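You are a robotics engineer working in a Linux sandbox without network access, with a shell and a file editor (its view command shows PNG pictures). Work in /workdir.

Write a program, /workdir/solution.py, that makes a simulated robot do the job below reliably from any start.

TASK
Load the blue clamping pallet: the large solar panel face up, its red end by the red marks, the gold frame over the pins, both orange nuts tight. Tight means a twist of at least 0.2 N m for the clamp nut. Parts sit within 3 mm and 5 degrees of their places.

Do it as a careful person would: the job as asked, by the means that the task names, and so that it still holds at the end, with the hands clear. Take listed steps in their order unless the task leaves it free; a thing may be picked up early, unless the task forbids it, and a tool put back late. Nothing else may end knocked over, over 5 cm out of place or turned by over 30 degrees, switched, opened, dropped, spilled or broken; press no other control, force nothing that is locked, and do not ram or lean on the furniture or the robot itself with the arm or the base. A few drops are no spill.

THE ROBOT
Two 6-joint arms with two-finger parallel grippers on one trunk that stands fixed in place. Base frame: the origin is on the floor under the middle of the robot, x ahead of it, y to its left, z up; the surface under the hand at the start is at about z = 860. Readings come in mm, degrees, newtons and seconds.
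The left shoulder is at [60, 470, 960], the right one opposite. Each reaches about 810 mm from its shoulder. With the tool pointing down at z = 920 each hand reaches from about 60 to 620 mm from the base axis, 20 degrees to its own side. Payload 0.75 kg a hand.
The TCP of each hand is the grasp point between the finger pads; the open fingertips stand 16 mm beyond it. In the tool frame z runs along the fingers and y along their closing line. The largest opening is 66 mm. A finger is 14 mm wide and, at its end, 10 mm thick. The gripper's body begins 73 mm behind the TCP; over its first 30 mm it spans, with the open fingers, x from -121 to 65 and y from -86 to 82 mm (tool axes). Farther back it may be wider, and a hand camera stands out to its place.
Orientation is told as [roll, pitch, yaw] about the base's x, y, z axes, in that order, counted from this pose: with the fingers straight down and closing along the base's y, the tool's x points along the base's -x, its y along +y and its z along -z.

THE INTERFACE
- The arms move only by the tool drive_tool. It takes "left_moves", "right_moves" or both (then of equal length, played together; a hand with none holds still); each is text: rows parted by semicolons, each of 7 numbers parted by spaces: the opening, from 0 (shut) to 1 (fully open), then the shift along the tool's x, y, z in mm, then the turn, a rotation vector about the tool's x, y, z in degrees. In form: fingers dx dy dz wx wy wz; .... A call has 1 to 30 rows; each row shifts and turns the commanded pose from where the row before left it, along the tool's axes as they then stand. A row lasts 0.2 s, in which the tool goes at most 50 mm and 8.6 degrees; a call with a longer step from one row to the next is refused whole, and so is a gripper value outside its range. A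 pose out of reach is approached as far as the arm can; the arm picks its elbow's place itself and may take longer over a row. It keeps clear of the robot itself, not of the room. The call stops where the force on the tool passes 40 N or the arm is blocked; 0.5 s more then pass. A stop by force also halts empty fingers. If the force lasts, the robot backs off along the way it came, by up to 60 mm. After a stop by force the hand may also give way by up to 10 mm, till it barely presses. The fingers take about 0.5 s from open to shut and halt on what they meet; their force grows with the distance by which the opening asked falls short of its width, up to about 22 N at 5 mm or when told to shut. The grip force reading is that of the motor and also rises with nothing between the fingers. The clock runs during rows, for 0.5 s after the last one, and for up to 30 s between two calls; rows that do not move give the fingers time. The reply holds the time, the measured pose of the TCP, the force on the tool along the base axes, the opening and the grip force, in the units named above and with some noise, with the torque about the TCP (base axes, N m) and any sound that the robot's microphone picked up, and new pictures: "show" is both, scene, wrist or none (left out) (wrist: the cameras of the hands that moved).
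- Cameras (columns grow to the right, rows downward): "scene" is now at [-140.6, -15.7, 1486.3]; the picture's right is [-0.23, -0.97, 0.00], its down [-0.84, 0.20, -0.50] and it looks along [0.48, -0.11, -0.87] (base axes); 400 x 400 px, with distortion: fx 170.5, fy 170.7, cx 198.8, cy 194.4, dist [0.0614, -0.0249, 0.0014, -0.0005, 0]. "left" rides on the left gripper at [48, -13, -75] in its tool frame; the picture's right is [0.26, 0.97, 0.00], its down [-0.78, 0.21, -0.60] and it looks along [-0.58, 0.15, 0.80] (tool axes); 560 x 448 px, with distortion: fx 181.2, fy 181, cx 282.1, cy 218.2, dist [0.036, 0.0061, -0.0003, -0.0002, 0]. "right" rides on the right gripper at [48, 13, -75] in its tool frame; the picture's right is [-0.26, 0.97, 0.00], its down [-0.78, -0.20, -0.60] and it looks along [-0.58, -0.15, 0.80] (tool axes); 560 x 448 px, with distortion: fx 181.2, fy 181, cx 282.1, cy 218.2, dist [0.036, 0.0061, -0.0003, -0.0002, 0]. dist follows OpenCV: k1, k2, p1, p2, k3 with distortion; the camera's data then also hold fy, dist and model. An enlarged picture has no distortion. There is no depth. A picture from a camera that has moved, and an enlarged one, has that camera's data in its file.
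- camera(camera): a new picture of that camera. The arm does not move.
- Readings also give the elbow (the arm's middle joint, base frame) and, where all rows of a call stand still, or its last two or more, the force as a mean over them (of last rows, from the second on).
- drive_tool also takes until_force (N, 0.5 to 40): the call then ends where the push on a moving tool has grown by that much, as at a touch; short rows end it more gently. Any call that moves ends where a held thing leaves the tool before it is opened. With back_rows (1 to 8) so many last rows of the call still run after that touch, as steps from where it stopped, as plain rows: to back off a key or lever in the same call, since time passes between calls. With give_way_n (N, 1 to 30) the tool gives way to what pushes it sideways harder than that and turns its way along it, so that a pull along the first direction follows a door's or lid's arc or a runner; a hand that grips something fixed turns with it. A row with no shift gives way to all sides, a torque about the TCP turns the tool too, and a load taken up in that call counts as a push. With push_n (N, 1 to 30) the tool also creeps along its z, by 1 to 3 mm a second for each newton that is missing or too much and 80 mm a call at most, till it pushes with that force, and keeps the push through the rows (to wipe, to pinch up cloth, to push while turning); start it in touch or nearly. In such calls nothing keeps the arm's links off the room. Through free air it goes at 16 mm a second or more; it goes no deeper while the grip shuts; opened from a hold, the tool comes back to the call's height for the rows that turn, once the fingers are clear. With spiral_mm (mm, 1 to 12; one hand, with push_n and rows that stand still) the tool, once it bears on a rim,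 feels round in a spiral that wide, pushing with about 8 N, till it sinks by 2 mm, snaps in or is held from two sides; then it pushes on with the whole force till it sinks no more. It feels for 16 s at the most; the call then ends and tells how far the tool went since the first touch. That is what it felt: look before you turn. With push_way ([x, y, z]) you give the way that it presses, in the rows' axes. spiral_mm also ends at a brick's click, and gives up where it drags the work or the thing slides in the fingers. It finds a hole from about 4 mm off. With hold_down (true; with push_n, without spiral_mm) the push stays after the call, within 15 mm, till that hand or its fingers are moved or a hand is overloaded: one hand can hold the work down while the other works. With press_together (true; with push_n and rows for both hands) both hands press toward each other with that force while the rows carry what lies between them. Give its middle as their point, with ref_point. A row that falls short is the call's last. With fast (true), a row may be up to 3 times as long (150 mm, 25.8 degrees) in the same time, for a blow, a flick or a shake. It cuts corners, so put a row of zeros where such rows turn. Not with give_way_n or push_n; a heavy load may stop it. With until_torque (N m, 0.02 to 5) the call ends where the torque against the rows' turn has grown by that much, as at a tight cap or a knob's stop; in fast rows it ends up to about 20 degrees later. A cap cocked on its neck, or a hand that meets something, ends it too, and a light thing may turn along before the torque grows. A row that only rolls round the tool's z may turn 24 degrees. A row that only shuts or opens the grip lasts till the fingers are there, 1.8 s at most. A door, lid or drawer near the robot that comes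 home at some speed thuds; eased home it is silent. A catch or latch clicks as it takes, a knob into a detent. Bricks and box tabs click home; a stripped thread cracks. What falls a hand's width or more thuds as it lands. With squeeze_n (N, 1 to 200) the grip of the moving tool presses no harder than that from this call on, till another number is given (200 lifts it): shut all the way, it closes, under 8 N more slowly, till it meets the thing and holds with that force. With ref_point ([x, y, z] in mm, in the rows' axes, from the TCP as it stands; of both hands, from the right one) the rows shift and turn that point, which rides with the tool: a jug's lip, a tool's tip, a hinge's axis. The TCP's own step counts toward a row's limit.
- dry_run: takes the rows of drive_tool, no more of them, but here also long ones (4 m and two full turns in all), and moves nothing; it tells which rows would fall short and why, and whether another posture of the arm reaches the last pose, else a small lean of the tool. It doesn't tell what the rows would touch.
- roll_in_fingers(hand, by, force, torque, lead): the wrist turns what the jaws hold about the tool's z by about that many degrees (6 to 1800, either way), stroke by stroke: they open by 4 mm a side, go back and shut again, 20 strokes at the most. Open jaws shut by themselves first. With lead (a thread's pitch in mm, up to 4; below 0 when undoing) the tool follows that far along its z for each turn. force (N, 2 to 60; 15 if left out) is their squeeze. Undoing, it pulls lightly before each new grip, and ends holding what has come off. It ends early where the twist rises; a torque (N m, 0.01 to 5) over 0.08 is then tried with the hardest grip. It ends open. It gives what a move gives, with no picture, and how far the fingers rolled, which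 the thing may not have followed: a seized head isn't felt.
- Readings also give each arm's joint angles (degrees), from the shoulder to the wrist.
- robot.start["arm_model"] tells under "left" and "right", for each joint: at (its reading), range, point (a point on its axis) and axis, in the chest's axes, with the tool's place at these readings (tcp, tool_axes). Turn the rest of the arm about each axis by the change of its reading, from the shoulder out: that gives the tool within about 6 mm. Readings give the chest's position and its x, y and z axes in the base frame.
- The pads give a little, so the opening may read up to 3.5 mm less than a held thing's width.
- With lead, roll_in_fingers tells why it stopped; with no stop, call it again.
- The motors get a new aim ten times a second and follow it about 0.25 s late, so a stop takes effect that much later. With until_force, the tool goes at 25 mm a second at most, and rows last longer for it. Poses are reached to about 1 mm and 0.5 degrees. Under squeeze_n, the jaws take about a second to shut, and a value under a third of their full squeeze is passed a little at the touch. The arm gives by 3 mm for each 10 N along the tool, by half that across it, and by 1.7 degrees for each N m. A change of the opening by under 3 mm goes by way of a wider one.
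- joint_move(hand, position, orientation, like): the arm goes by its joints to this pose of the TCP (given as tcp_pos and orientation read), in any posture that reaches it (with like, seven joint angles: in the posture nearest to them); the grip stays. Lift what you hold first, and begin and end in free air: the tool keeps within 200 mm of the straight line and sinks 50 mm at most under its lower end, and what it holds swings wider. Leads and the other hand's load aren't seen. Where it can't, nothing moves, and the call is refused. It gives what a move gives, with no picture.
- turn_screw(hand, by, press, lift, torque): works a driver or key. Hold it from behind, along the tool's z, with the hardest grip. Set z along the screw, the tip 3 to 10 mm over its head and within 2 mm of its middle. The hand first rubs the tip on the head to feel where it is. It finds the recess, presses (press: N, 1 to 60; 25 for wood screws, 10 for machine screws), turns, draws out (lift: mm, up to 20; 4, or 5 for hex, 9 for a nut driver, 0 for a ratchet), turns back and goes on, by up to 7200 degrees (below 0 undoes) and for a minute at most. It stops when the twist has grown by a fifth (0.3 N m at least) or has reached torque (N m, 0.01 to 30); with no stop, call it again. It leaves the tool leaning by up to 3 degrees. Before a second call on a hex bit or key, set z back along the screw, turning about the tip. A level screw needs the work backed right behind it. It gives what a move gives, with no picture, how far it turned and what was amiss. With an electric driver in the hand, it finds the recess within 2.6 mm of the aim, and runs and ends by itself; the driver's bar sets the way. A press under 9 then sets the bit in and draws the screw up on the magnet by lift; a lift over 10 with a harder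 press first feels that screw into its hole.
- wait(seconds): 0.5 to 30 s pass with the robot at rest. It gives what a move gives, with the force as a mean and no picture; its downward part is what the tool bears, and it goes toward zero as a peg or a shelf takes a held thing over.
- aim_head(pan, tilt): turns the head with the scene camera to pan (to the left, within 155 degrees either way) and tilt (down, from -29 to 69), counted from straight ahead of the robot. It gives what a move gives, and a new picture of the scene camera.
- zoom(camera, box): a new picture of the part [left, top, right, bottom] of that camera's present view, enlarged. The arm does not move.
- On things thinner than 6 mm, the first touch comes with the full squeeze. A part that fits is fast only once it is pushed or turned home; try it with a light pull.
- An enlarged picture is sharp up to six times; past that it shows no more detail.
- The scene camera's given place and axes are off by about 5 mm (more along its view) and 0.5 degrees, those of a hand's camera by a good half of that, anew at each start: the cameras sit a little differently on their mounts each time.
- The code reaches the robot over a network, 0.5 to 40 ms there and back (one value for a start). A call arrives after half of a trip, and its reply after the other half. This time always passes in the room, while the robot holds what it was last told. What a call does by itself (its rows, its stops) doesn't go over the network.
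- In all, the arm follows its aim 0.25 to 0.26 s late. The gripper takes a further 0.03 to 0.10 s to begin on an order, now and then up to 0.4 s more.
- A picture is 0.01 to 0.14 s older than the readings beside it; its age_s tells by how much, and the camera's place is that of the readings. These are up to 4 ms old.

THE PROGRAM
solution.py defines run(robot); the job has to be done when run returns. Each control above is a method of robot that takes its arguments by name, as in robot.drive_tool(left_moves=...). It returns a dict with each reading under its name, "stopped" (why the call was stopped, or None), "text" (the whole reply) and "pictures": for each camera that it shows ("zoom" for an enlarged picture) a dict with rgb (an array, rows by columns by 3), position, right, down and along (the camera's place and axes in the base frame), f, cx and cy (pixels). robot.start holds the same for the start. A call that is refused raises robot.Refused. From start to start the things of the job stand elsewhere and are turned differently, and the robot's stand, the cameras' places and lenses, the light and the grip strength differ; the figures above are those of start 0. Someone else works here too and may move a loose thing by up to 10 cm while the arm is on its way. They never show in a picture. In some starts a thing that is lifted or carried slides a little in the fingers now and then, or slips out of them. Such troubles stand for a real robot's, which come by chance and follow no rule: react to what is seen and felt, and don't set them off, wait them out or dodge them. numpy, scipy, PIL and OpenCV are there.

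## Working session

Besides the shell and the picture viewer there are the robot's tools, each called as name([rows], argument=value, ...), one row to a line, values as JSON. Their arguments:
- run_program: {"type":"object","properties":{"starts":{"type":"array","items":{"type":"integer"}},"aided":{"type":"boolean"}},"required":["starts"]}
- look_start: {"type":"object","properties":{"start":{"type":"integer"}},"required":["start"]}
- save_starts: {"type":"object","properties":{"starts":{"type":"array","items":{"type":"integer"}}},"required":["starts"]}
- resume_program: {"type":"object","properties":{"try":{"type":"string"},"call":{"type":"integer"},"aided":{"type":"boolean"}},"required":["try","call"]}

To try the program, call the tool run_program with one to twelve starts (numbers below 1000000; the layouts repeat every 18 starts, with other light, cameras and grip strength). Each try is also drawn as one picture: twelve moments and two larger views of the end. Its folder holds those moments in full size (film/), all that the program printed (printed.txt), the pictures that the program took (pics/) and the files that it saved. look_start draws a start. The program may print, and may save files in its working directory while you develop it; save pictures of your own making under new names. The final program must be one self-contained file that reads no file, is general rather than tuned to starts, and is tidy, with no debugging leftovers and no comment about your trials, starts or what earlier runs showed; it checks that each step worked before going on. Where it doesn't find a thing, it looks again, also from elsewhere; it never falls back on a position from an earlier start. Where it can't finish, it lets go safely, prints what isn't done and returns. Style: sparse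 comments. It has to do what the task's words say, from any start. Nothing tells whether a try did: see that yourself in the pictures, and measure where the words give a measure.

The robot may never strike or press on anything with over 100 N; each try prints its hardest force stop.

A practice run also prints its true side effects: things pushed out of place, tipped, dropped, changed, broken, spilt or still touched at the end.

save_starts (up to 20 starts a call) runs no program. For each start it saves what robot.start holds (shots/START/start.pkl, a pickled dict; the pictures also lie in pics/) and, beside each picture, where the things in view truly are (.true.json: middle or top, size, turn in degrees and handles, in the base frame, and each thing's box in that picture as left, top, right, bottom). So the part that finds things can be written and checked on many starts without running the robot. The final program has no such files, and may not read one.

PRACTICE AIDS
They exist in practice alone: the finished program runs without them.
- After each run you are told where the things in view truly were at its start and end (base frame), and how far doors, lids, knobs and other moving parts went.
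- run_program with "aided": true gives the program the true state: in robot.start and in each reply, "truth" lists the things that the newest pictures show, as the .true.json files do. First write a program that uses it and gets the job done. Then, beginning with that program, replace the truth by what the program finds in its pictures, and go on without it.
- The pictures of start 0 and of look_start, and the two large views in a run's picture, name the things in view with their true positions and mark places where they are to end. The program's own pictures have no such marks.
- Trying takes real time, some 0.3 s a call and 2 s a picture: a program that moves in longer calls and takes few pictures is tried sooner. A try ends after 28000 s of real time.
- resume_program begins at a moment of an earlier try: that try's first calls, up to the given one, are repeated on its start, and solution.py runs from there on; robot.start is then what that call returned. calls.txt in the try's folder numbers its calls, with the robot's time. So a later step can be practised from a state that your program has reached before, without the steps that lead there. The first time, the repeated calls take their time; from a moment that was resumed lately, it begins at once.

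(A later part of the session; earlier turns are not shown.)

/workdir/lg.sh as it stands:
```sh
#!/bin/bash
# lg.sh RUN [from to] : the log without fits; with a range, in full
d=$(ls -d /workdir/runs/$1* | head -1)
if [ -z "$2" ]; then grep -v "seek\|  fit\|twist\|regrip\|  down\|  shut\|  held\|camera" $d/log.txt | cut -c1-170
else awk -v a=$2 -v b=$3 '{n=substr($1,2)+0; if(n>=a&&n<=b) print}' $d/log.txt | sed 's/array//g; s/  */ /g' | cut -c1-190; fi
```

```bash
cd /workdir && ./lg.sh 046_start115 10 24 | cut -c1-200; echo ...; ./lg.sh 046_start115 84 92; echo; ./lg.sh 046_start113 204 236; cat sh2.py
```

```text
#10 front 233.0
#10 seek pallet [(0.67, ([321., -30., 0., -80.])), (0.15, ([301., 50., 0., 105.])), (0.11, ([ 501., -194., 0., 25.]))]
#10 fit pallet -1 630 0.88 [321.57 -29.98 -1. -77.37 0.51 -0.17] [0.29 0.66 0.91 0.24 0.3 0.22]
#10 seek frame [(0.86, ([395., 156., 0., 170.])), (0.18, ([285., 178., 0., 170.])), (0.17, ([505., 130., 0., -15.]))]
#10 fit frame -1 843 1.0 [397.58 156.86 0.2 167.72 0.01 -0.14] [0.71 0.4 0.91 0.32 0.19 0.14]
#10 FLIP frame
#10 seek panel [(0.86, ([ 469., -220., 0., -90.])), (0.11, ([ 467., -246., 0., 90.])), (0.09, ([ 469., -194., 0., -90.]))]
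#10 fit panel -1 326 0.74 [ 468.63 -219.96 -0.33 -92.95 0.57 0.19] [1.43 5.45 4.94 3.7 1.28 1.08]
#10 seek nut [(0.91, ([405. , 262. , 0. , 177.5])), (0.89, ([343. , 272. , 0. , 177.5])), (0.0, ([241. , 550. , 0. , 177.5]))]
#10 fit nut -1 144 1.0 [ 409.1 264.3 -0.05 -170.33 0.04 0.05] [0.96 0.39 1. 0.5 0.5 2.85]
#10 seek nut [(0.89, ([343. , 272. , 0. , 177.5])), (0.0, ([241. , 550. , 0. , 177.5])), (0.0, ([265. , 558. , 0. , 177.5]))]
#10 fit nut -1 144 1.0 [ 345.83 272.77 -0.08 -171.01 0.01 0.03] [0.85 0.43 1. 0.5 0.5 3.63]
#10 seek board [(0.86, ([ 359., -216., 0., 90.])), (0.38, ([ 357., -166., 0., 90.])), (0.35, ([507., 160., 0., 90.]))]
#10 fit board -1 190 0.58 [ 359.95 -215.65 0.01 89.52 -0.02 0. ] [0.56 0.92 1. 0.48 0.42 0.38]
#12 seek pallet [(0.41, ([326.57, -28.98, -1. , -77.37]))]
#12 fit pallet 0 328 0.86 [324.48 -29.5 -0.51 -78.53 1.85 1.18] [0.18 0.22 0.44 0.4 0.18 0.1 ]
#13 fit pallet 1 338 0.87 [335.04 -22.91 0.12 -78.65 -0.19 -0.07] [0.11 0.14 0.29 0.26 0.12 0.07]
#15 seek pallet [(0.58, ([331.46, -22.12, 0.04, -78.62]))]
#15 fit pallet 2 401 0.78 [332.4 -22.93 -0.05 -78.49 -0.71 0.04] [0.07 0.14 0.18 0.17 0.22 0.12]
#16 fit pallet 3 404 0.78 [331.07 -23.06 -0.03 -77.9 -0.49 -0.11] [0.05 0.09 0.12 0.12 0.15 0.08]
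#16 USE right [ 0.01 -0.31 0.64 -0.44 -1.96 -1.06] [0.31 0.44 0.67 0.19 0.35 0.49] [328.95 -24.87 -0.07 -77.37 -0.34 -0.02]
#18 seek panel [(0.89, ([ 476.63, -213.96, -0.33, -92.95]))]
#18 seek panel [(0.88, ([ 476.63, -213.96, 0. , -92.95])), (0.77, ([ 470.63, -219.96, 10. , -92.95])), (0.54, ([ 462.63, -223.96, 20. , -92.95])), (0.51, ([ 456.63, -229.96, 30. , -92.95]))]
#18 fit panel 4 246 0.89 [ 485.02 -213.3 -12.97 -94.88 -7.32 4.1 ] [0.34 0.47 1.01 0.69 0.62 0.23]
#19 fit panel 5 248 0.9 [ 484.46 -212.96 -13.33 -94.83 -7.41 4.1 ] [0.35 0.46 1.02 0.69 0.63 0.23]
#20 seek board [(0.85, ([ 364.95, -210.65, 0. , 89.52]))]
#20 fit board 6 180 0.74 [ 364.56 -211.18 -0.23 89.81 -0.21 -0.16] [0.1 0.09 0.23 0.52 0.23 0.07]
#20 TAKE panel right 156 [ 0. 0. -3.05 -7. 0. 0. ]
#22 seek panel [(0.68, ([ 473.46, -215.96, -13.33, -94.83]))]
#22 fit panel 7 367 0.86 [ 476.09 -214.74 -0.79 -93.28 0.03 -0.36] [0.09 0.06 0.29 0.71 0.32 0.1 ]
#22 TROUBLE the panel needs another grip
...
#84 fit pallet 27 366 0.71 [328.02 -26.23 0.28 -77.54 -0. 0.01] [0.13 0.16 0.26 0.17 0.13 0.08]
#84 USE right [ 0.01 -0.34 0.68 -0.37 -1.99 -1.11] [0.32 0.44 0.66 0.14 0.28 0.48] [327.99 -26.27 0.16 -77.54 0.01 0.02]
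#86 seek panel [(0.9, ([ 476.91, -213.96, -0.43, -93.07]))]
#86 seek panel [(0.92, ([ 476.91, -213.96, 0. , -93.07])), (0.72, ([ 470.91, -217.96, 10. , -93.07])), (0.6, ([ 462.91, -223.96, 20. , -93.07])), (0.49, ([ 458.91, -229.96, 30. , -93.07]))]
#86 fit panel 28 203 1.0 [ 477.09 -213.95 -0.03 -93.08 -0.21 -0.07] [0.22 0.69 0.75 0.94 0.58 0.35]
#87 fit panel 29 203 1.0 [ 476.68 -213.91 -0.2 -93.08 -0.26 0.01] [0.22 0.69 0.76 0.94 0.59 0.35]
#88 seek board [(0.85, ([ 365.1 , -210.55, 0. , 89.67]))]
#88 fit board 30 183 0.75 [ 364.77 -210.86 0.15 89.77 -0.22 -0.22] [0.1 0.09 0.23 0.54 0.22 0.07]
#88 TAKE panel right 182 [ 0. 0. 0. 0. 0. 180.]
#90 seek panel [(0.84, ([ 477.68, -214.91, -0.2 , -93.08]))]
#90 fit panel 31 365 0.99 [ 476.75 -213.95 -0.31 -93.17 -0.68 0.13] [0.08 0.05 0.29 0.76 0.37 0.09]

#204 TROUBLE the frame dropped
#212 seek pallet [(0.67, ([325., 100., 0., 170.])), (0.13, ([257., 112., 0., -10.])), (0.07, ([281., 68., 0., 80.]))]
#212 fit pallet 46 815 0.86 [326.91 99.22 -1.39 170.92 1.03 0.65] [0.66 0.32 0.91 0.31 0.2 0.16]
#212 seek frame [(0.56, ([ 379., 58., 0., -165.])), (0.32, ([381., 86., 0., -10.])), (0.24, ([313., 86., 0., -70.]))]
#212 fit frame 46 159 0.74 [ 379.27 58.8 -0. -162.64 0.03 0.01] [1.05 0.26 0.99 0.5 0.43 0.26]
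#212 seek nut [(0.95, ([317. , 282. , 0. , 177.5])), (0.92, ([273. , 224. , 0. , 177.5])), (0.0, ([267. , 100. , 0. , 177.5]))]
#212 fit nut 46 183 1.0 [275.38 226.04 -0.11 174.97 0.02 0.05] [0.68 0.46 0.99 0.5 0.5 7.67]
#212 seek nut [(0.95, ([317. , 282. , 0. , 177.5])), (0.0, ([439. , 70. , 0. , 177.5])), (0.0, ([273. , 226. , 0. , 177.5]))]
#212 fit nut 46 144 1.0 [ 320.22 284.17 -0.03 -174.65 0.03 0.02] [0.8 0.46 1. 0.5 0.5 2.49]
#212 seek board [(0.89, ([ 385., -200., 0., 100.])), (0.53, ([ 211., -414., 0., 155.])), (0.51, ([ 373., -368., 0., 0.]))]
#212 fit board 46 408 0.83 [ 383.05 -199.16 0.93 102.31 -0.86 0.09] [0.42 0.64 0.89 0.24 0.25 0.23]
#214 seek pallet [(0.63, ([345.91, 106.22, -1.39, 170.92]))]
#214 fit pallet 47 444 0.83 [345.3 107.55 -0.19 171.17 -0.06 -0.55] [0.18 0.16 0.32 0.3 0.25 0.1 ]
#215 fit pallet 48 459 0.85 [345.42 109.07 0.29 171.36 -0.21 -0.66] [0.11 0.11 0.24 0.22 0.16 0.06]
#215 USE left [-0.01 -0.21 0.58 2.24 -1.2 0.43] [0.32 0.31 0.46 0.13 0.23 0.5 ] [345.08 109.01 0.19 171.34 -0.19 -0.6 ]
#217 seek frame [(0.48, ([ 397.27, 66.8 , -0. , -162.64]))]
#217 seek frame [(0.48, ([ 397.27, 66.8 , 0. , -162.64])), (0.5, ([ 391.27, 72.8 , 10. , -162.64])), (0.43, ([ 387.27, 78.8 , 20. , -162.64])), (0.33, ([ 379.27, 84.8 , 30. , -162.64]))]
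#217 fit frame 49 251 0.64 [ 394.21 68.4 12.51 -162.12 5.68 -17.22] [0.14 0.8 0.63 0.29 0.27 0.33]
#218 fit frame 50 237 0.63 [ 392.68 70.31 15.2 -162.37 6.08 -17.81] [0.22 0.79 0.61 0.27 0.32 0.41]
#218 TAKE frame left 21 [ 0. 0. 3.89 31.26 -0. 177.27]
#220 seek frame [(0.68, ([ 393.68, 63.31, 15.2 , -162.37]))]
#220 fit frame 51 333 0.97 [ 395.67 64.7 13.64 -162.19 7.47 -23.36] [0.17 0.09 0.26 0.58 0.18 0.09]
#220 TROUBLE the frame needs another grip
#228 seek pallet [(0.67, ([325., 100., 0., 170.])), (0.14, ([257., 110., 0., -10.])), (0.06, ([375., 90., 0., 170.]))]
#228 fit pallet 51 814 0.86 [326.89 99.22 -1.37 170.93 1.02 0.64] [0.66 0.32 0.91 0.31 0.2 0.16]
#228 seek frame [(0.56, ([ 379., 58., 0., -165.])), (0.32, ([381., 86., 0., -10.])), (0.24, ([313., 86., 0., -70.]))]
#228 fit frame 51 161 0.74 [ 379.41 58.85 0. -162.64 0.02 0. ] [1.04 0.26 0.99 0.5 0.43 0.26]
#228 seek nut [(0.94, ([317. , 282. , 0. , 177.5])), (0.92, ([273. , 224. , 0. , 177.5])), (0.0, ([277. , 110. , 0. , 177.5]))]
#228 fit nut 51 183 1.0 [275.32 226.02 -0.11 175.01 0.02 0.05] [0.68 0.46 0.99 0.5 0.5 7.68]
#228 seek nut [(0.94, ([317. , 282. , 0. , 177.5])), (0.0, ([439. , 70. , 0. , 177.5])), (0.0, ([367. , 70. , 0. , 177.5]))]
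#228 fit nut 51 144 1.0 [ 320.2 284.16 -0.03 -174.32 0.03 0.02] [0.8 0.45 1. 0.5 0.5 2.5 ]
#228 seek board [(0.89, ([ 383., -200., 0., 105.])), (0.53, ([ 211., -414., 0., 155.])), (0.52, ([ 367., -368., 0., 0.]))]
#228 fit board 51 409 0.83 [ 383.04 -199.14 0.94 102.33 -0.86 0.07] [0.42 0.65 0.9 0.24 0.25 0.22]
#230 seek pallet [(0.64, ([345.89, 106.22, -1.37, 170.93]))]
#230 fit pallet 52 431 0.81 [344.72 106.73 -0.04 171.09 -0.02 -0.34] [0.18 0.16 0.32 0.3 0.25 0.11]
#231 fit pallet 53 461 0.86 [345.12 108.55 0.41 171.41 -0.18 -0.49] [0.11 0.11 0.23 0.21 0.16 0.06]
#231 USE left [-0.01 -0.25 0.67 2.17 -1.29 0.47] [0.33 0.31 0.44 0.13 0.22 0.5 ] [344.86 108.51 0.26 171.4 -0.16 -0.46]
#233 seek frame [(0.47, ([ 397.41, 66.85, 0. , -162.64]))]
#233 seek frame [(0.47, ([ 397.41, 66.85, 0. , -162.64])), (0.5, ([ 391.41, 72.85, 10. , -162.64])), (0.43, ([ 387.41, 78.85, 20. , -162.64])), (0.34, ([ 379.41, 84.85, 30. , -162.64]))]
#233 fit frame 54 249 0.64 [ 393.91 69.4 14.36 -162.12 5.79 -17.57] [0.13 0.67 0.51 0.25 0.24 0.29]
#234 fit frame 55 240 0.63 [ 392.32 70.89 15.35 -162.45 6.16 -17.76] [0.23 0.78 0.61 0.27 0.31 0.39]
#234 TAKE frame left 21 [ 0. 0. 3.89 31.26 -0. 177.27]
#236 seek frame [(0.64, ([ 393.32, 61.89, 15.35, -162.45]))]
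#236 fit frame 56 316 0.95 [ 395.11 64.34 12.58 -162.38 7.46 -23.44] [0.18 0.1 0.27 0.59 0.18 0.09]
#236 TROUBLE the frame needs another grip
# sh2.py run:idx ... : stored views with their fits
exec(open('/workdir/dv.py').read())
ims=[]
for a in sys.argv[1:]:
    run,k=a.split(':');v=oneview(run,int(k))
    im=up(draw(v,[(eval(n),T,h) for n,T,h in v.d['fits']]));cv2.putText(im,a,(5,20),0,.7,(0,0,255),2);ims.append(im)
mont(ims,'/workdir/tmp/a.png',min(3,len(ims)) if len(ims)!=4 else 2)
```

```bash
cd /workdir && python3 sh2.py 046_start115:4 046_start115:5 046_start115:7 046_start113:49 046_start113:50 046_start113:51
```

```text
(no output)
```

View /workdir/tmp/a.png

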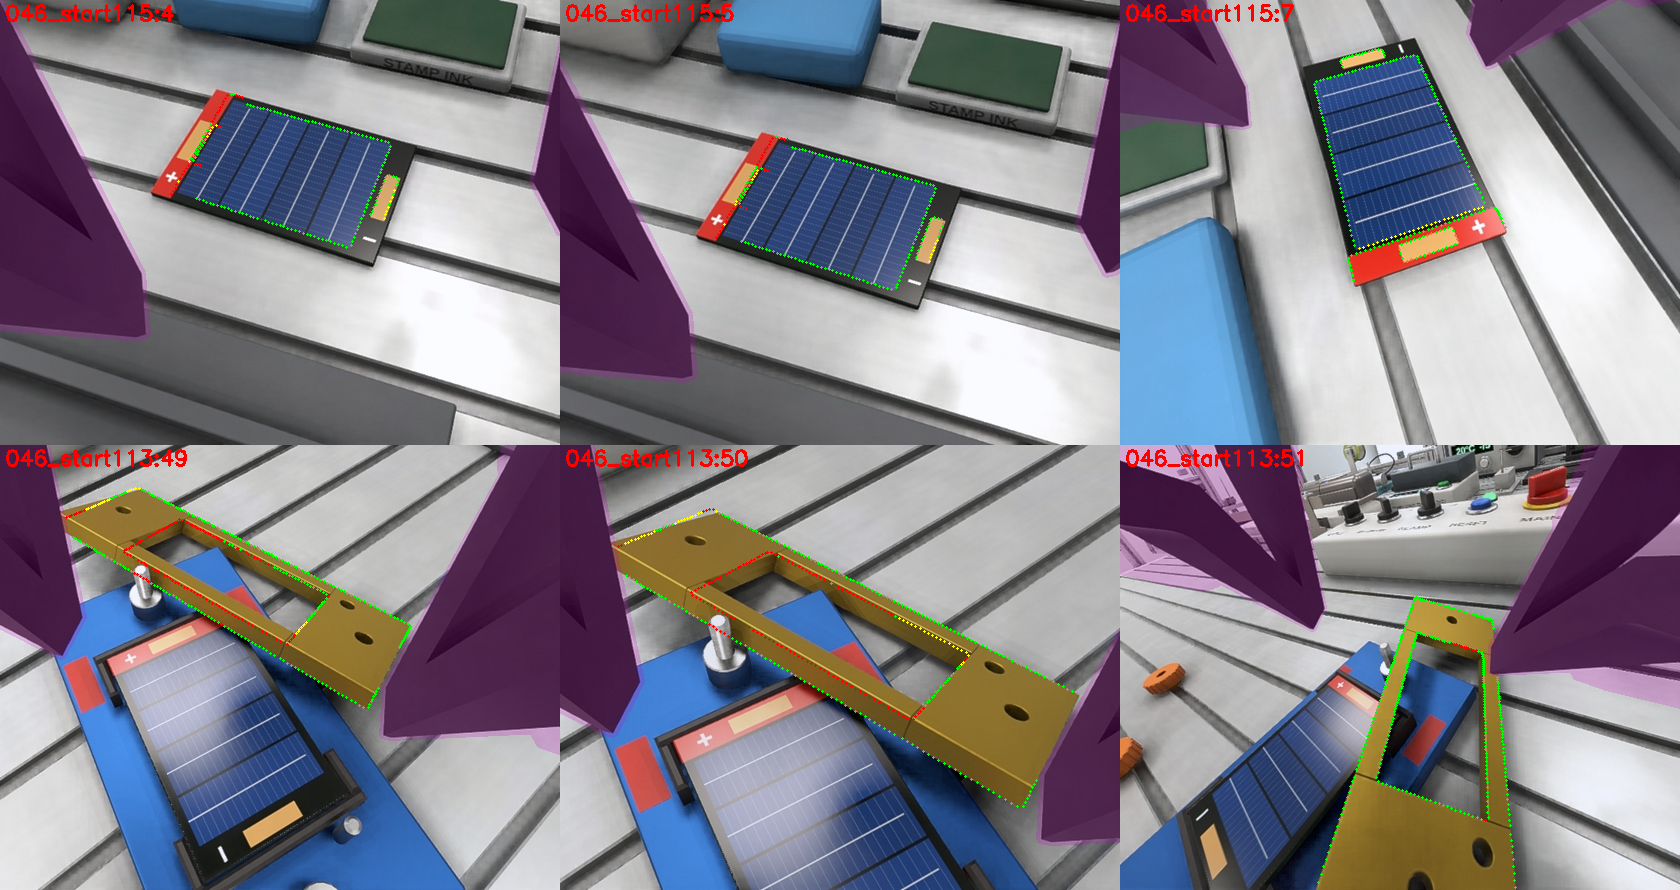

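```bash
cd /workdir && for s in 108 109 110 111 112 114 116 117 118 119; do echo "== $s"; grep "TROUBLE\|DROP \|SLIDE\|SHIFT\|LAY" runs/046_start$s/log.txt | grep -v "dropped\|left the tool" | cut -c1-100 | head -16; done
```

```text
== 108
#49 DROP panel [ -7.98  24.36 -13.17]
#105 SHIFT pallet right 0 [355.43 -71.03   7.43] [327.   -34.04  -7.57]
#166 DROP frame [ -7.04 -11.87 -32.21]
#178 TROUBLE the pallet is not where it was
#188 TROUBLE the pallet is not where it was
#198 TROUBLE the pallet is not where it was
#208 TROUBLE the pallet is not where it was
#271 SHIFT pallet left 0 [325.58 -32.66  -8.62] [347.    45.96  36.38]
#326 DROP nut [-14.27  32.04  -3.29]
#341 TROUBLE the nut is not where it was
#354 TROUBLE the nut is not where it was
#367 TROUBLE the nut is not where it was
#380 TROUBLE the nut is not where it was
#393 TROUBLE the nut is not where it was
== 109
#49 DROP panel [37.76  2.77 14.41]
#115 SLIDE frame left 25 [560.22  50.68  79.91] [-24.22 117.82   0.  ]
#174 SHIFT pallet left 0 [437.44  41.83 -77.76] [406.    98.5  -92.76]
#217 DROP frame [-39.81  -8.99 -18.03]
#300 DROP nut [ 29.22 -30.59  -2.3 ]
#316 SHIFT nut left 13 [480.01  62.15 177.5 ] [506.  188.5 177.5]
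#337 LAY [506.   188.5    0.   177.58   0.    -0.  ]
== 110
#25 SHIFT pallet left 17 [509.02  51.13  79.63] [448.    66.09  64.63]
#94 DROP panel [-31.37  33.63  22.12]
#110 SLIDE panel left 0 [379.99  52.94  69.88] [118.01 173.15   0.  ]
#291 DROP frame [18.23 37.6  25.5 ]
#307 SHIFT frame left 25 [417.62 111.3   62.09] [378.   126.09  62.09]
#327 LAY [378.   126.09   0.    61.69  -0.     0.  ]
#356 TROUBLE the frame is not held
#422 SHIFT pallet left 10 [464.62  75.12  60.92] [418.   126.09  30.92]
#475 DROP nut [-42.39  31.92   9.5 ]
#543 TROUBLE the nut is not held
#577 TROUBLE the pallet is not where it was
== 111
#43 DROP panel [-31.48 -22.46  10.5 ]
#101 SHIFT pallet right 0 [370.89 -68.87  16.03] [346.   -19.76 -13.97]
#161 DROP frame [ -1.51 -10.25  -3.92]
#177 SLIDE frame right 0 [330.14 -60.02 -15.07] [ 35.86 -79.74   0.  ]
#269 SHIFT pallet left 0 [343.79 -26.31 -11.66] [356.    50.24  33.34]
#317 DROP nut [13.55 24.67  0.33]
== 112
#40 TROUBLE the fingers did not get down beside the panel
#79 DROP panel [ 36.18 -10.27 -20.06]
#95 SHIFT pallet right 18 [ 544.78   -0.25 -123.81] [ 548.     -8.95 -108.81]
#183 SHIFT pallet right 19 [ 548.41   -6.26 -108.36] [ 478.     61.05 -168.36]
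#240 DROP frame [-16.08 -32.36 -16.93]
#256 SLIDE frame left 15 [ 506.68  106.73 -173.05] [21.32 74.33  0.  ]
#354 SHIFT pallet left 16 [ 497.58   62.21 -168.81] [448.   151.05 -93.81]
#383 TROUBLE the nut is not where it was
#420 DROP nut [11.12  7.51  5.53]
== 114
#43 DROP panel [-17.21  18.79  21.38]
#117 TROUBLE the frame is not where it was
#153 DROP frame [ 45.39 -15.66 -29.28]
#169 SHIFT frame left 1 [353.11  77.16  82.7 ] [442.   168.61  82.7 ]
#191 LAY [442.   168.61   0.    82.86   0.     0.  ]
#251 SHIFT pallet left 15 [338.9   25.19 105.99] [322.    78.61  75.99]
#297 DROP nut [-6.63 21.36 -2.44]
== 116
#32 TROUBLE the panel is not where it was
#67 TROUBLE the panel is not held
#107 DROP panel [-14.55 -14.95 -15.87]
#174 SHIFT pallet right 10 [ 478.7   -79.57 -104.15] [399.   -30.74 -89.15]
#238 DROP frame [-45.57  16.77   6.61]
#318 SHIFT pallet left 1 [386.43 -35.08 -88.76] [ 439.     89.26 -133.76]
#366 DROP nut [34.33 13.63 -8.32]
#385 TROUBLE the nut is not where it was
#401 TROUBLE the nut is not where it was
#417 TROUBLE the nut is not where it was
#433 TROUBLE the nut is not where it was
#449 TROUBLE the nut is not where it was
#465 TROUBLE the nut is not where it was
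#481 TROUBLE the nut is not where it was
== 117
#25 SHIFT panel right 182 [ 423.78  -89.06 -148.81] [369.   -59.26 -88.81]
#52 LAY [369.   -59.26   1.43 -88.95   0.    -0.  ]
#82 TROUBLE the panel is not where it was
#160 DROP panel [37.28 52.38 29.86]
#238 DROP frame [-17.58  27.97   3.55]
#254 SLIDE frame left 0 [446.45 105.8   22.8 ] [ 2.55 84.94  0.  ]
#354 SHIFT pallet left 0 [472.76  68.74  13.98] [449.   150.74  43.98]
#411 DROP nut [-39.36  28.84   4.71]
#476 TROUBLE the nut is not held
#518 TROUBLE the pallet is not where it was
#559 TROUBLE the nut is not held
#597 TROUBLE the nut is not held
== 118
#20 SHIFT pallet left 1 [414.59  30.59 -39.51] [379.    -7.66   5.49]
#83 DROP panel [-52.96 -54.32 -20.17]
#101 SHIFT pallet left 11 [389.99  21.56   7.06] [389.   102.34  -7.94]
#148 TROUBLE the fingers did not get down beside the panel
#234 DROP frame [-50.1   54.77  -4.23]
#250 SHIFT frame left 25 [351.38 168.59   0.5 ] [399.   222.34   0.5 ]
#272 LAY [389.   222.34   0.     1.15  -0.    -0.  ]
#356 DROP nut [11.64 36.59  0.99]
#429 TROUBLE the nut is not held
#478 TROUBLE the nut is not held
== 119
#43 DROP panel [47.89  2.15  8.78]
#148 DROP frame [-43.15 -23.45  -8.16]
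#224 SHIFT pallet left 0 [375.97  41.4  -86.04] [ 394.     97.95 -131.04]
#250 TROUBLE the nut is not where it was
#286 DROP nut [ 7.7  -3.62  5.5 ]
#302 SLIDE nut left 0 [376.28  85.57 177.5 ] [-42.28 122.38   0.  ]
#353 SLIDE nut left 0 [365.86 124.64 177.5 ] [-41.86 103.31   0.  ]
#399 SLIDE nut left 0 [359.11 138.78 177.5 ] [-35.11 109.17   0.  ]
#445 SLIDE nut left 0 [350.24 165.06 177.5 ] [ -26.24 -137.11    0.  ]
#498 SLIDE nut right 15 [335.41  43.59 177.5 ] [  -1.41 -115.63    0.  ]
#555 SLIDE nut right 15 [332.84  35.24 177.5 ] [   1.16 -117.28    0.  ]
#603 SLIDE nut left 0 [334.26  25.89 177.5 ] [  9.74 162.07   0.  ]
#667 SLIDE nut left 0 [344.75 123.53 177.5 ] [ 69.25 124.42   0.  ]
#771 TROUBLE the nut is not held
```

```bash
cd /workdir && ./lg.sh 046_start116 24 33; echo; ./lg.sh 046_start117 72 83; echo; ./lg.sh 046_start114 108 118; echo;  ./lg.sh 046_start112 376 384; echo; ./lg.sh 046_start119 244 251; echo;  ./lg.sh 046_start108 176 179
```

```text
#25 seek panel [(0.86, ([ 456.22, -281.12, 8.37, 98.03]))]
#25 fit panel 7 499 0.9 [ 456.24 -281.82 8.67 98.13 -12.71 -4.36] [0.03 0.04 0.18 0.88 0.49 0.08]
#32 fit panel 8 0 0.0 [ 456.24 -281.82 8.67 98.13 -12.71 -4.36] [15. 15. 15. 12. 12. 8.]
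#32 TROUBLE the panel is not where it was

#72 fit pallet 16 360 0.93 [476.88 64.8 0.12 17.81 0.1 0.4 ] [0.06 0.11 0.16 0.14 0.2 0.11]
#72 USE left [ 0.01 0.25 -0.34 0.19 0.4 3.49] [0.31 0.45 0.75 0.18 0.4 0.45] [473.05 63.21 0. 14.27 0.03 0.34]
#72 TAKE panel left 167 [ 0. 0. 2.39 0. -20. 0. ]
#74 seek panel [(0.86, ([374.25, -64.94, 0.54, -88.8 ]))]
#74 fit panel 17 341 0.85 [374.05 -65.19 -0.14 -89.48 -0.07 0.18] [0.13 0.05 0.22 0.42 0.2 0.09]
#82 fit panel 18 0 0.0 [374.05 -65.19 -0.14 -89.48 -0.07 0.18] [15. 15. 15. 12. 12. 8.]
#82 TROUBLE the panel is not where it was

#109 seek frame [(0.85, ([455.93, 165.71, -1.13, 87.99]))]
#109 fit frame 30 347 1.0 [455.95 167.5 2.24 88.22 -0.02 -0.12] [0.25 0.1 0.33 0.63 0.24 0.08]
#117 fit frame 31 116 0.29 [449.91 165.9 -0.42 87.87 0.42 -0.35] [15. 0.13 0.51 3.16 0.5 0.13]
#117 TROUBLE the frame is not where it was

#381 seek pallet [(0.75, ([446.01, 152.76, 0.2 , -92.9 ]))]
#381 fit pallet 73 474 0.78 [445.82 153.95 -0.73 -93.31 0.54 0.18] [0.09 0.07 0.15 0.22 0.15 0.07]
#381 TAKE nut left 12 [ 0. 0. 5. 0. 0. 120.]
#383 seek nut [(-0.03, ([469.42, 223.09, -0.02, 177.5 ]))]
#383 fit nut 74 0 0.0 [488.42 258.09 -0.02 177.5 0.02 -0.01] [15. 15. 4. 0.2 0.2 0.2]
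#383 TROUBLE the nut is not where it was

#248 seek pallet [(0.7, ([ 395.77, 101.08, 0.29, -132.28]))]
#248 fit pallet 53 460 0.86 [ 394.28 99.08 -0.66 -132.04 -0.1 -0.62] [0.13 0.06 0.13 0.21 0.14 0.06]
#248 TAKE nut left 12 [ 0. 0. 5. 0. 0. 120.]
#250 seek nut [(-0.02, ([375.31, 215.35, -0.04, 178.47]))]
#250 fit nut 54 0 0.0 [394.31 250.35 -0.04 178.47 -0.01 0.03] [15. 15. 4. 0.2 0.2 0.2]
#250 TROUBLE the nut is not where it was

#176 seek pallet [(0.41, ([328., -38., 0., -10.])), (0.04, ([376., -44., 0., 170.])), (0.0, ([ 246., 576., 0., -160.]))]
#176 fit pallet 38 541 0.56 [328.84 -37.74 -1.28 -9.04 0.86 0.27] [0.73 0.17 0.93 0.38 0.24 0.19]
#176 seek frame [(0.25, ([322., -62., 0., 140.])), (0.15, ([376., -52., 0., 65.])), (0.06, ([306., -90., 0., -25.]))]
#176 fit frame 38 160 0.85 [322.33 -63.22 0.01 144.41 0.03 -0.03] [1.01 0.48 1. 0.5 0.49 0.57]
#176 seek nut [(0.92, ([442. , 136. , 0. , 177.5])), (0.89, ([428. , 186. , 0. , 177.5])), (0.0, ([330. , -20. , 0. , 177.5]))]
#176 fit nut 38 288 1.0 [ 446.88 137.1 -0.02 -177.89 0.05 0.06] [0.94 0.27 1. 0.49 0.49 2.02]
#176 seek nut [(0.89, ([428. , 186. , 0. , 177.5])), (0.0, ([330. , -20. , 0. , 177.5])), (0.0, ([230. , 566. , 0. , 177.5]))]
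#176 fit nut 38 288 1.0 [ 431.14 187.35 -0.06 -169.04 0.02 0.02] [0.95 0.27 1. 0.49 0.49 2.46]
#176 seek board [(0.95, ([ 336., -260., 0., 90.])), (0.43, ([ 336., -310., 0., 90.])), (0.4, ([ 336., -210., 0., 90.]))]
#176 fit board 38 342 0.91 [ 335.96 -260.42 0.32 88.16 -0.95 -0.15] [0.35 0.65 0.87 0.25 0.28 0.26]
#178 seek pallet [(0.19, ([325.84, -32.74, -1.28, -9.04]))]
#178 fit pallet 39 294 0.45 [325.63 -32.52 -0.28 -8.57 0.18 0.56] [0.13 0.26 0.36 0.27 0.21 0.19]
#178 TROUBLE the pallet is not where it was
```

```bash
cd /workdir && ./lg.sh 046_start117 425 477 | grep -v seek; echo; ./lg.sh 046_start118 400 480 | grep -v "seek"; echo; ./lg.sh 046_start110 520 578 | grep -v seek
```

```text
#426 fit nut 80 144 1.0 [411.59 212.62 -3.44 175.93 0. -0. ] [0.46 0.19 0.73 0.2 0.2 0.2 ]
#427 fit nut 81 144 1.0 [412.28 211.79 -3.44 175.93 -0. -0.01] [0.48 0.2 0.75 0.2 0.2 0.2 ]
#427 TAKE nut left 12 [ 0. 0. 5. 0. 0. 120.]
#429 fit nut 82 144 1.0 [411.09 213.13 -4.28 175.93 -0.01 -0.01] [0.16 0.13 0.51 0.2 0.2 0.2 ]
#436 fit nut 83 143 0.99 [411.26 213.26 -4.03 175.93 -0.01 -0.01] [0.13 0.12 0.36 0.2 0.2 0.2 ]
#440 fit nut 84 138 0.96 [411.35 213.53 -4.17 175.93 -0.01 -0. ] [0.12 0.1 0.29 0.2 0.2 0.2 ]
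#443 down [ 0.48 0.3 1.37 -0.05 -0.17 0.02] [-5.3 3.5 1.9]
#445 shut 23.6 [ 5.5 -3.6 3.2] [ 0.39 0.36 1.84 0.01 -0.09 0.02]
#446 fit nut 85 91 0.93 [411.16 213.31 -4.6 175.93 -0.01 -0.01] [0.14 0.14 0.3 0.2 0.2 0.2 ]
#448 fit nut 86 94 0.96 [408.68 215.1 47.38 175.83 0.96 -0.71] [0.16 0.16 0.33 0.2 0.2 0.2 ]
#448 held [ 0.43 0.02 3.84 -0.08 -0.07 119.98]
#451 fit nut 88 93 0.94 [487.54 195.71 47.58 44.31 0.47 -0.12] [0.19 0.11 0.36 0.2 0.2 0.2 ]
#451 fit pallet 88 225 0.84 [447.35 149.93 -0.42 44.32 -0.59 0.54] [0.3 0.09 0.26 0.22 0.42 0.15]
#451 off [-0.62 3.99 12.01 1.22 0.3 -0.01] [-14.1 9.2 -3.1]
#454 fit nut 90 93 0.94 [491.7 193.33 47.04 44.5 -0.5 0.4 ] [0.19 0.1 0.31 0.2 0.2 0.2 ]
#454 fit pallet 90 222 0.81 [447.08 150.08 -0.77 44.26 -0.57 0.57] [0.23 0.08 0.2 0.18 0.3 0.12]
#454 off [ 0.76 -0.84 11.79 0.17 -0.07 0.23] [ 7.5 -4.5 0.6]
#458 fit nut 92 86 0.89 [490.34 193.32 41.21 44.12 -0.53 0.53] [0.15 0.1 0.27 0.2 0.2 0.2 ]
#458 fit pallet 92 202 0.77 [446.87 150.09 -0.33 44.26 -0.57 0.58] [0.37 0.08 0.2 0.18 0.3 0.13]
#458 off [-0.08 0.03 5.54 0.06 -0. -0.15] [ 6. -3.7 -2.4]
#465 fit nut 94 89 0.92 [490.02 193.39 30.63 44.02 -0.53 0.53] [0.16 0.1 0.27 0.2 0.2 0.2 ]
#465 fit pallet 94 187 0.77 [446.74 150.22 -0.45 44.3 -0.53 0.61] [3. 0.08 0.18 0.17 0.29 0.13]
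#465 off [-0.3 0.23 -4.87 0.06 -0.05 -0.27] [ 7.8 -4.9 5.1]
#472 fit nut 95 121 0.84 [490.01 191.91 25.3 44.02 -0.53 0.53] [0.07 0.2 0.33 0.2 0.2 0.2 ]
#473 fit pallet 96 299 0.86 [445.97 150.08 -0.84 44.41 0.14 0.28] [0.13 0.13 0.26 0.26 0.25 0.07]
#473 nut at 60.6 -0.98 26.45 [445.97 150.08 -0.84 44.41 0.14 0.28] ('true', [449.0, 148.0, 878.0], 45.0) (896.0, 44.0)
#476 regrip [-1.17 0.4 -2.36 0.15 0.31 -0.58]
#476 TROUBLE the nut is not held

#401 fit nut 95 102 0.99 [450.53 92.25 47.9 -8.11 -0.06 0.22] [0.22 0.1 0.33 0.2 0.2 0.2 ]
#401 fit pallet 95 254 0.82 [389.04 100.83 -0.78 -8.12 -0.05 0.27] [0.32 0.07 0.19 0.17 0.28 0.1 ]
#401 off [ 0.76 -0.04 12.59 0.06 -0. 0.01] [ 8.9 -8. 2.9]
#405 fit nut 97 91 0.88 [448.37 93.74 37.56 -8.2 0.16 0.01] [0.23 0.11 0.35 0.2 0.2 0.2 ]
#405 fit pallet 97 231 0.82 [389.02 101.12 -0.38 -8.07 0.01 0.32] [0.38 0.06 0.17 0.17 0.26 0.11]
#405 off [-1.57 0.81 1.91 0.29 0.19 -0.13] [ 9.8 -8.6 2.1]
#409 fit nut 99 64 0.64 [448.27 92.12 31.7 -8.28 0.29 0.15] [0.41 0.17 0.54 0.2 0.2 0.2 ]
#409 fit pallet 99 212 0.78 [388.96 100.75 -0.15 -8.15 0. 0.44] [3. 0.07 0.16 0.16 0.26 0.11]
#409 off [-1.44 -0.39 -4.22 0.25 0.33 -0.13] [-11.3 10.4 0.1]
#416 fit nut 100 115 0.8 [449.25 92.15 25.89 -8.28 0.29 0.14] [0.15 0.14 0.33 0.2 0.2 0.2 ]
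#417 fit pallet 101 238 0.88 [389.36 101.56 0.2 -8.19 -0.11 0.84] [0.17 0.12 0.24 0.29 0.33 0.14]
#417 nut at 60.72 -1.14 25.43 [389.36 101.56 0.2 -8.19 -0.11 0.84] ('true', [401.0, 116.0, 878.0], -5.0) (896.0, 140.0)
#419 regrip [ 0.8 -0.21 2.63 0.44 -0.42 -0.43]
#426 fit nut 102 125 0.87 [448.49 91.8 25.05 -8.28 0.29 0.15] [0.15 0.15 0.36 0.2 0.2 0.2 ]
#427 fit pallet 103 241 0.9 [389.05 100.71 0.74 -8.43 -0.11 1.43] [0.16 0.11 0.24 0.29 0.31 0.13]
#427 nut at 60.24 -0.68 23.97 [389.05 100.71 0.74 -8.43 -0.11 1.43] ('true', [401.0, 116.0, 878.0], -6.0) (896.0, -178.0)
#429 regrip [-0.92 -0.12 -0.97 0.86 0.15 -0.59]
#429 TROUBLE the nut is not held
#437 fit pallet 103 965 0.82 [400.52 114.16 0.48 -5.85 -0.18 0.77] [0.76 0.3 0.88 0.25 0.23 0.13]
#437 fit nut 103 214 0.8 [456.07 106.92 32.43 -5.85 -0.18 0.77] [1.68 0.56 1.8 0.2 0.2 0.2 ]
#437 fit nut 103 144 1.0 [399.56 366.79 0.01 177.5 -0.04 0.02] [0.86 0.7 0.99 0.5 0.49 8. ]
#437 fit board 103 392 0.97 [ 410.71 -163.86 1.53 90.75 -3.23 -0.26] [0.51 0.75 0.98 0.23 0.44 0.36]
#439 fit pallet 104 526 0.89 [388.35 97.85 -1.67 -8.24 -0.44 1.59] [0.32 0.18 0.33 0.24 0.37 0.13]
#440 fit pallet 105 615 0.96 [388.31 99.32 -0.72 -8.26 0.04 1.37] [0.23 0.12 0.22 0.15 0.26 0.1 ]
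#440 USE left [ 0.03 -0.36 0.03 -5.88 0.09 -0.95] [0.35 0.25 0.36 0.12 0.19 0.4 ] [388.62 99.61 -0.53 -8.24 0.01 1.29]
#440 TAKE nut left 30 [ 0. 0. 5. 0. 0. -60.]
#442 fit nut 106 127 0.88 [449.05 91.45 26.79 -8.24 0.02 1.29] [0.16 0.17 0.42 0.2 0.2 0.2 ]
#443 fit nut 107 115 0.8 [448.65 91.95 26.89 -8.24 0.01 1.28] [0.19 0.19 0.46 0.2 0.2 0.2 ]
#446 fit nut 108 129 0.9 [449.21 91.46 25.96 -8.24 0.02 1.29] [0.15 0.15 0.35 0.2 0.2 0.2 ]
#453 down [-0.19 -0.34 2.21 0.13 0.1 -0.17] [11. -8.8 10.1]
#457 shut 24.0 [ 1.4 -1.7 0.6] [ 0.57 -1.05 -0.37 -0.15 -0.19 -0.15]
#464 fit nut 109 125 0.87 [448.98 91.76 26.21 -8.24 0.02 1.29] [0.14 0.12 0.3 0.2 0.2 0.2 ]
#465 fit pallet 110 237 0.85 [389.24 101.07 0.74 -8.45 -0.12 1.39] [0.17 0.12 0.25 0.29 0.32 0.14]
#465 nut at 60.6 -1.03 25.12 [389.24 101.07 0.74 -8.45 -0.12 1.39] ('true', [401.0, 115.0, 878.0], -6.0) (896.0, 49.0)
#467 regrip [-0.52 -0.42 0.8 1.76 0.44 -0.3 ]
#474 fit nut 111 136 0.94 [448.44 91.06 26.46 -8.24 0.03 1.3 ] [0.13 0.13 0.31 0.2 0.2 0.2 ]
#475 fit pallet 112 235 0.79 [389.02 100.74 1.43 -8.53 -0.07 1.64] [0.16 0.12 0.25 0.29 0.32 0.14]
#475 nut at 60.33 -1.46 24.68 [389.02 100.74 1.43 -8.53 -0.07 1.64] ('true', [401.0, 115.0, 878.0], -6.0) (896.0, 93.0)
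#478 regrip [ 1.47 0.85 -1.6 0.01 0.04 -0.15]
#478 TROUBLE the nut is not held

#522 fit nut 105 93 0.92 [467.77 156.18 37.73 31.01 -0.45 0.67] [0.22 0.09 0.33 0.2 0.2 0.2 ]
#522 fit pallet 105 234 0.82 [415.25 124.43 -0.33 30.84 -0.45 0.75] [0.24 0.07 0.18 0.18 0.26 0.11]
#522 off [-0.03 -0.24 2.06 0.07 -0.05 0.18] [ 13.5 -10.1 0.4]
#531 fit nut 107 70 0.71 [466.51 156.38 31.34 31.02 -0.45 0.67] [0.29 0.1 0.39 0.2 0.2 0.2 ]
#531 fit pallet 107 213 0.78 [415.06 124.68 -0.18 30.76 -0.41 0.83] [0.27 0.07 0.16 0.18 0.26 0.11]
#531 off [-1.02 0.42 -4.39 0.11 -0.12 0.26] [-4.3 5.4 2.4]
#538 fit nut 108 127 0.88 [467.5 155.92 25.89 31.02 -0.46 0.67] [0.08 0.19 0.32 0.2 0.2 0.2 ]
#539 fit pallet 109 339 0.94 [415.04 125.17 0.26 30.58 -0.61 -0.07] [0.09 0.15 0.21 0.28 0.18 0.07]
#539 nut at 61.05 -0.33 25.03 [415.04 125.17 0.26 30.58 -0.61 -0.07] ('true', [426.0, 136.0, 878.0], 32.0) (896.0, 151.0)
#543 regrip [-0.49 -0.36 -1.26 -0.17 -0.15 -0.08]
#543 TROUBLE the nut is not held
#551 fit pallet 109 1169 0.88 [433.69 133.66 0.03 31.32 -0.15 0.35] [0.74 0.25 0.78 0.24 0.19 0.11]
#551 fit nut 109 144 1.0 [ 350.94 239.47 -0.05 -173.81 0.03 0.03] [0.84 0.39 1. 0.5 0.5 3.11]
#551 fit nut 109 223 0.77 [479.99 163.42 32.13 31.32 -0.15 0.36] [1.79 0.55 1.81 0.2 0.2 0.2 ]
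#551 fit board 109 411 0.9 [ 413.5 -216.82 1.49 -83.58 -1.97 0.35] [0.41 0.74 0.95 0.27 0.3 0.26]
#553 fit pallet 110 548 0.98 [415. 124.02 -0.46 31.06 -0.42 0.32] [0.11 0.16 0.19 0.19 0.29 0.16]
#554 fit pallet 111 549 0.98 [414.53 124.97 0.11 31.16 -0.38 0.29] [0.08 0.11 0.14 0.14 0.21 0.11]
#554 USE left [ 0.02 -0.48 0.23 -3.96 1.23 1.21] [0.37 0.21 0.31 0.12 0.18 0.38] [414.36 125.06 0.01 31.14 -0.34 0.26]
#554 TAKE nut left 27 [ 0. 0. 5. -0. -0. -90.]
#556 fit nut 112 142 0.99 [466.85 155.17 26.49 31.14 -0.34 0.26] [0.09 0.21 0.41 0.2 0.2 0.2 ]
#558 fit nut 113 139 0.97 [466.68 155.35 26.67 31.14 -0.34 0.26] [0.08 0.18 0.38 0.2 0.2 0.2 ]
#563 fit nut 114 116 0.81 [466.76 155.39 26.18 31.14 -0.34 0.26] [0.09 0.21 0.37 0.2 0.2 0.2 ]
#567 down [ 0.37 -0.08 0.73 0.19 -0.03 -0.11] [ 2.1 -1.6 4.2]
#569 shut 24.1 [ 9. -7.5 6.5] [ 0.31 -0.74 2.26 0.26 -0.09 -0.24]
#576 fit nut 115 134 0.93 [469.12 158.56 25.32 31.14 -0.34 0.26] [0.08 0.18 0.3 0.2 0.2 0.2 ]
#577 fit pallet 116 0 0.0 [416.77 126.66 0.01 31.14 -0.34 0.26] [5. 5. 2. 0.5 0.5 4. ]
#577 TROUBLE the pallet is not where it was
```

```bash
cd /workdir && for d in runs/04[0-5]*; do [ -f $d/log.txt ] || continue; awk -v d=$(basename $d) '/TAKE/{t=$3; n[t]++} /TROUBLE/{ s=$0; sub(/.*TROUBLE /,"",s); print d, $1, t, n[t], substr(s,1,95)}' $d/log.txt; done | grep -v "another grip" | cut -c1-140 | head -70; ls runs | grep -c "04[0-5]"; cat runs/045_start63/printed.txt | head -20; ls runs/045_start63
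```

```text
040_start18 #517 nut 3 the left arm was stopped: stopped in row 1 (left hand): the held thing left the tool; the comma
040_start18 #666 nut 4 the left arm was stopped: stopped in row 1 (left hand): the held thing left the tool; the comma
040_start18 #733 nut 5 the left arm was stopped: stopped in row 1 (left hand): the held thing left the tool; the comma
040_start18 #795 nut 6 the left arm was stopped: stopped in row 1 (left hand): the held thing left the tool; the comma
040_start18 #861 nut 7 the left arm was stopped: stopped in row 1 (left hand): the held thing left the tool; the comma
040_start18 #927 nut 8 the left arm was stopped: stopped in row 1 (left hand): the held thing left the tool; the comma
040_start18 #995 nut 9 the left arm was stopped: stopped in row 1 (left hand): the held thing left the tool; the comma
040_start18 #1060 nut 10 the left arm was stopped: stopped in row 1 (left hand): the held thing left the tool; the comma
040_start18 #1128 nut 11 the left arm was stopped: stopped in row 1 (left hand): the held thing left the tool; the comma
040_start18 #1199 nut 12 the left arm was stopped: stopped in row 1 (left hand): the held thing left the tool; the comma
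040_start18 #1269 nut 13 the left arm was stopped: stopped in row 1 (left hand): the held thing left the tool; the comma
040_start18 #1338 nut 14 the left arm was stopped: stopped in row 1 (left hand): the held thing left the tool; the comma
040_start31 #270 nut 2 the nut is not where it was
040_start31 #286 nut 2 the nut cannot be found
040_start31 #298 nut 2 the nut cannot be found
040_start31 #310 nut 2 the nut cannot be found
040_start31 #322 nut 2 the nut cannot be found
040_start31 #334 nut 2 the nut cannot be found
040_start31 #346 nut 2 the nut cannot be found
040_start31 #358 nut 2 the nut cannot be found
040_start31 #370 nut 2 the nut cannot be found
040_start31 #382 nut 2 the nut cannot be found
040_start31 #394 nut 2 the nut cannot be found
040_start31 #406 nut 2 the nut cannot be found
040_start5 #190 nut 1 the pallet is not where it was
040_start5 #526 nut 4 the nut is not where it was
040_start5 #569 nut 5 the pallet is not where it was
040_start5 #613 nut 6 the pallet is not where it was
040_start5 #657 nut 7 the pallet is not where it was
040_start5 #700 nut 8 the pallet is not where it was
040_start5 #743 nut 9 the pallet is not where it was
040_start5 #798 nut 10 the pallet is not where it was
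040_start5 #885 nut 12 the right arm was stopped: stopped in row 1 (right hand): the held thing left the tool; the com
040_start5 #951 nut 13 the right arm was stopped: stopped in row 1 (right hand): the held thing left the tool; the com
040_start5 #1027 nut 14 the right arm was stopped: stopped in row 1 (right hand): the held thing left the tool; the com
040_start5 #1102 nut 15 the right arm was stopped: stopped in row 1 (right hand): the held thing left the tool; the com
041_start23 #22 panel 1 the panel is not where it was
041_start23 #37 panel 1 the panel cannot be brought to the pallet
041_start31 #590 nut 4 the nut is not where it was
041_start31 #607 nut 4 the left arm was stopped: stopped in row 14 (left hand): the force on the tool passed its limit
041_start31 #623 nut 4 the pallet cannot be found
041_start31 #635 nut 4 the pallet cannot be found
041_start31 #647 nut 4 the pallet cannot be found
041_start31 #659 nut 4 the pallet cannot be found
041_start31 #671 nut 4 the pallet cannot be found
041_start31 #683 nut 4 the pallet cannot be found
041_start31 #695 nut 4 the pallet cannot be found
041_start31 #707 nut 4 the pallet cannot be found
041_start31 #719 nut 4 the pallet cannot be found
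041_start31 #731 nut 4 the pallet cannot be found
041_start36 #306 nut 2 the nut is not where it was
041_start36 #793 nut 5 the right arm was stopped: stopped in row 1 (right hand): the held thing left the tool; the com
042_start27 #298 nut 2 the nut is not where it was
042_start37 #113 panel 2 the panel is not held
042_start37 #149 panel 3 the panel is not held
042_start37 #180 panel 4 the panel is not where it was
042_start37 #206 panel 5 the panel is not where it was
042_start37 #240 panel 6 the panel is not held
042_start37 #274 panel 7 the panel is not held
042_start37 #567 nut 1 the pallet is not where it was
042_start40 #54 panel 1 the panel is not where it was
042_start40 #165 panel 2 the right arm does not follow
042_start40 #356 frame 2 the frame does not go into its place
042_start40 #452 frame 3 the frame does not go into its place
042_start40 #520 frame 5 the left arm was stopped: stopped in row 5 (left hand): the held thing left the tool; the comma
042_start40 #1136 pallet 4 the pallet is not where it was
042_start40 #1164 pallet 5 the pallet is not where it was
042_start40 #1189 pallet 6 the pallet is not where it was
042_start40 #1214 pallet 7 the pallet is not where it was
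042_start40 #1242 pallet 8 the pallet is not where it was
49
2 troubles: #61 panel is not where it was | #635 right arm does not follow || The pallet is loaded and both nuts are tight.
calls.pkl
calls.txt
film
film.png
log.txt
pics
printed.txt
solution.py
views.pkl
```

```bash
cd /workdir && for d in runs/04[3-5]*; do [ -f $d/log.txt ] || continue; awk -v d=$(basename $d) '/TAKE/{t=$3; n[t]++} /TROUBLE/{ s=$0; sub(/.*TROUBLE /,"",s); sub(/arm was stopped: stopped in row/,"",s); o=o " | " t n[t] " " substr(s,5,48)} END{print d, substr(o,1,330)}' $d/log.txt; done; echo; for d in runs/04[2-6]*; do [ -f $d/log.txt ] || continue; grep "  held" $d/log.txt | sed 's/[][]//g' | awk -v d=$(basename $d) '{ if ($3*$3+$4*$4>9 ) o=o " (" $1 " " $3 " " $4 " " $5 ")"} END{if(o) print d,substr(o,1,150)}'; done | head -5
```

```text
043_start54  | nut2 nut is not where it was
043_start55  | nut2 pallet is not where it was | nut2 pallet is not where it was | nut2 pallet is not where it was
043_start56 
043_start57 
043_start58  | nut1 pallet is not where it was | nut2 pallet is not where it was | nut3 pallet is not where it was | nut4 pallet is not where it was | pallet3 nut is not held
043_start59  | panel1 panel is not where it was
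043_start60  | nut4 right  1 (right hand): the held thing left the t
043_start61 
043_start62  | panel1 right  27 (right hand): the held thing left the  | nut1 pallet is not where it was | nut2 pallet is not where it was | nut3 pallet is not where it was | nut4 pallet is not where it was
043_start64  | panel1 pallet is out of reach
043_start65 
043_start69 
044_start63  | pallet2 nut is not where it was | pallet2 nut is not where it was
044_start66  | nut2 nut is not held | nut2 right arm does not follow | nut2 nut is not where it was | nut2 right arm does not follow | nut2 right arm does not follow | nut2 right arm does not follow | nut2 right arm does not follow | nut2 nut is not held | nut2 right arm does not follow | nut2 nut is not held | nut4 left arm does not follow
044_start67  | nut2 nut is not where it was | nut5 pallet is not where it was
044_start68  | frame1 left  13 (left hand): the held thing left the to | frame3 frame is not where it was | nut4 right  3 (right hand): the arm was blocked (hand
044_start70  | frame1 frame is not where it was | nut2 nut is not where it was | nut2 nut is not where it was | pallet1 nut is not where it was | pallet1 nut is not where it was | pallet1 nut is not where it was | pallet1 nut is not where it was | pallet1 nut is not where it was | pallet1 nut is not where it was | pallet1 nut is not where i
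044_start71  | nut2 nut is not held
044_start73  | nut2 nut is not where it was | nut2 nut is not held | nut2 nut is not held | nut2 nut is not where it was
044_start76 
044_start80  | nut2 nut is not where it was | nut4 nut is not where it was | nut4 nut is not where it was | nut6 left arm does not follow | nut7 nut is not where it was
044_start81  | panel2 left  5 (left hand): the held thing left the too | frame1 frame is not held | pallet2 nut is not where it was | pallet2 nut is not held
044_start84  | nut2 nut is not where it was | nut2 nut is not where it was | nut2 nut is not where it was | nut2 nut is not where it was | nut2 nut is not where it was | nut4 left arm does not follow | nut5 left arm does not follow | nut6 nut is not where it was
044_start85 
045_start100 
045_start63  | panel2 panel is not where it was | pallet2 right arm does not follow
045_start66 
045_start68  | panel1 right  30 (right hand): the held thing left the  | frame1 frame does not go into its place | frame2 left  5 (left hand): the held thing left the too | frame3 left  22 (left hand): the held thing left the to | frame4 left  11 (left hand): the held thing left the to
045_start70  | pallet1 nut is not where it was | pallet1 nut is not where it was | pallet1 nut is not where it was | pallet1 nut is not where it was | pallet1 nut is not where it was | pallet1 nut is not where it was | pallet1 nut is not where it was | pallet1 nut is not where it was | pallet1 nut is not where it was | pallet1 nut is not wh
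045_start76  | frame1 frame is not where it was | nut4 nut is not where it was
045_start90  | panel1 right  5 (right hand): the held thing left the t | panel2 right  17 (right hand): the held thing left the  | panel2 panel cannot be brought to the pallet | panel2 panel cannot be brought to the pallet | panel2 panel cannot be brought to the pallet | panel2 panel cannot be brought to the pallet | panel2 panel cannot be 
045_start91  | nut2 nut is not where it was | nut3 nut is not on its stud
045_start92 
045_start93 
045_start95  | nut1 nut is not where it was
045_start97 

042_start27  (#81 6.25 -0.05 -1.76)
042_start31  (#47 -7.12 0.15 -2.29)
042_start37  (#42 7.67 2.25 -6.51) (#311 -16.36 -0.52 -2.74)
042_start40  (#145 15.27 0.01 2.58) (#197 7.17 -0.02 2.29)
042_start44  (#55 27.66 0.17 -0.05)
```

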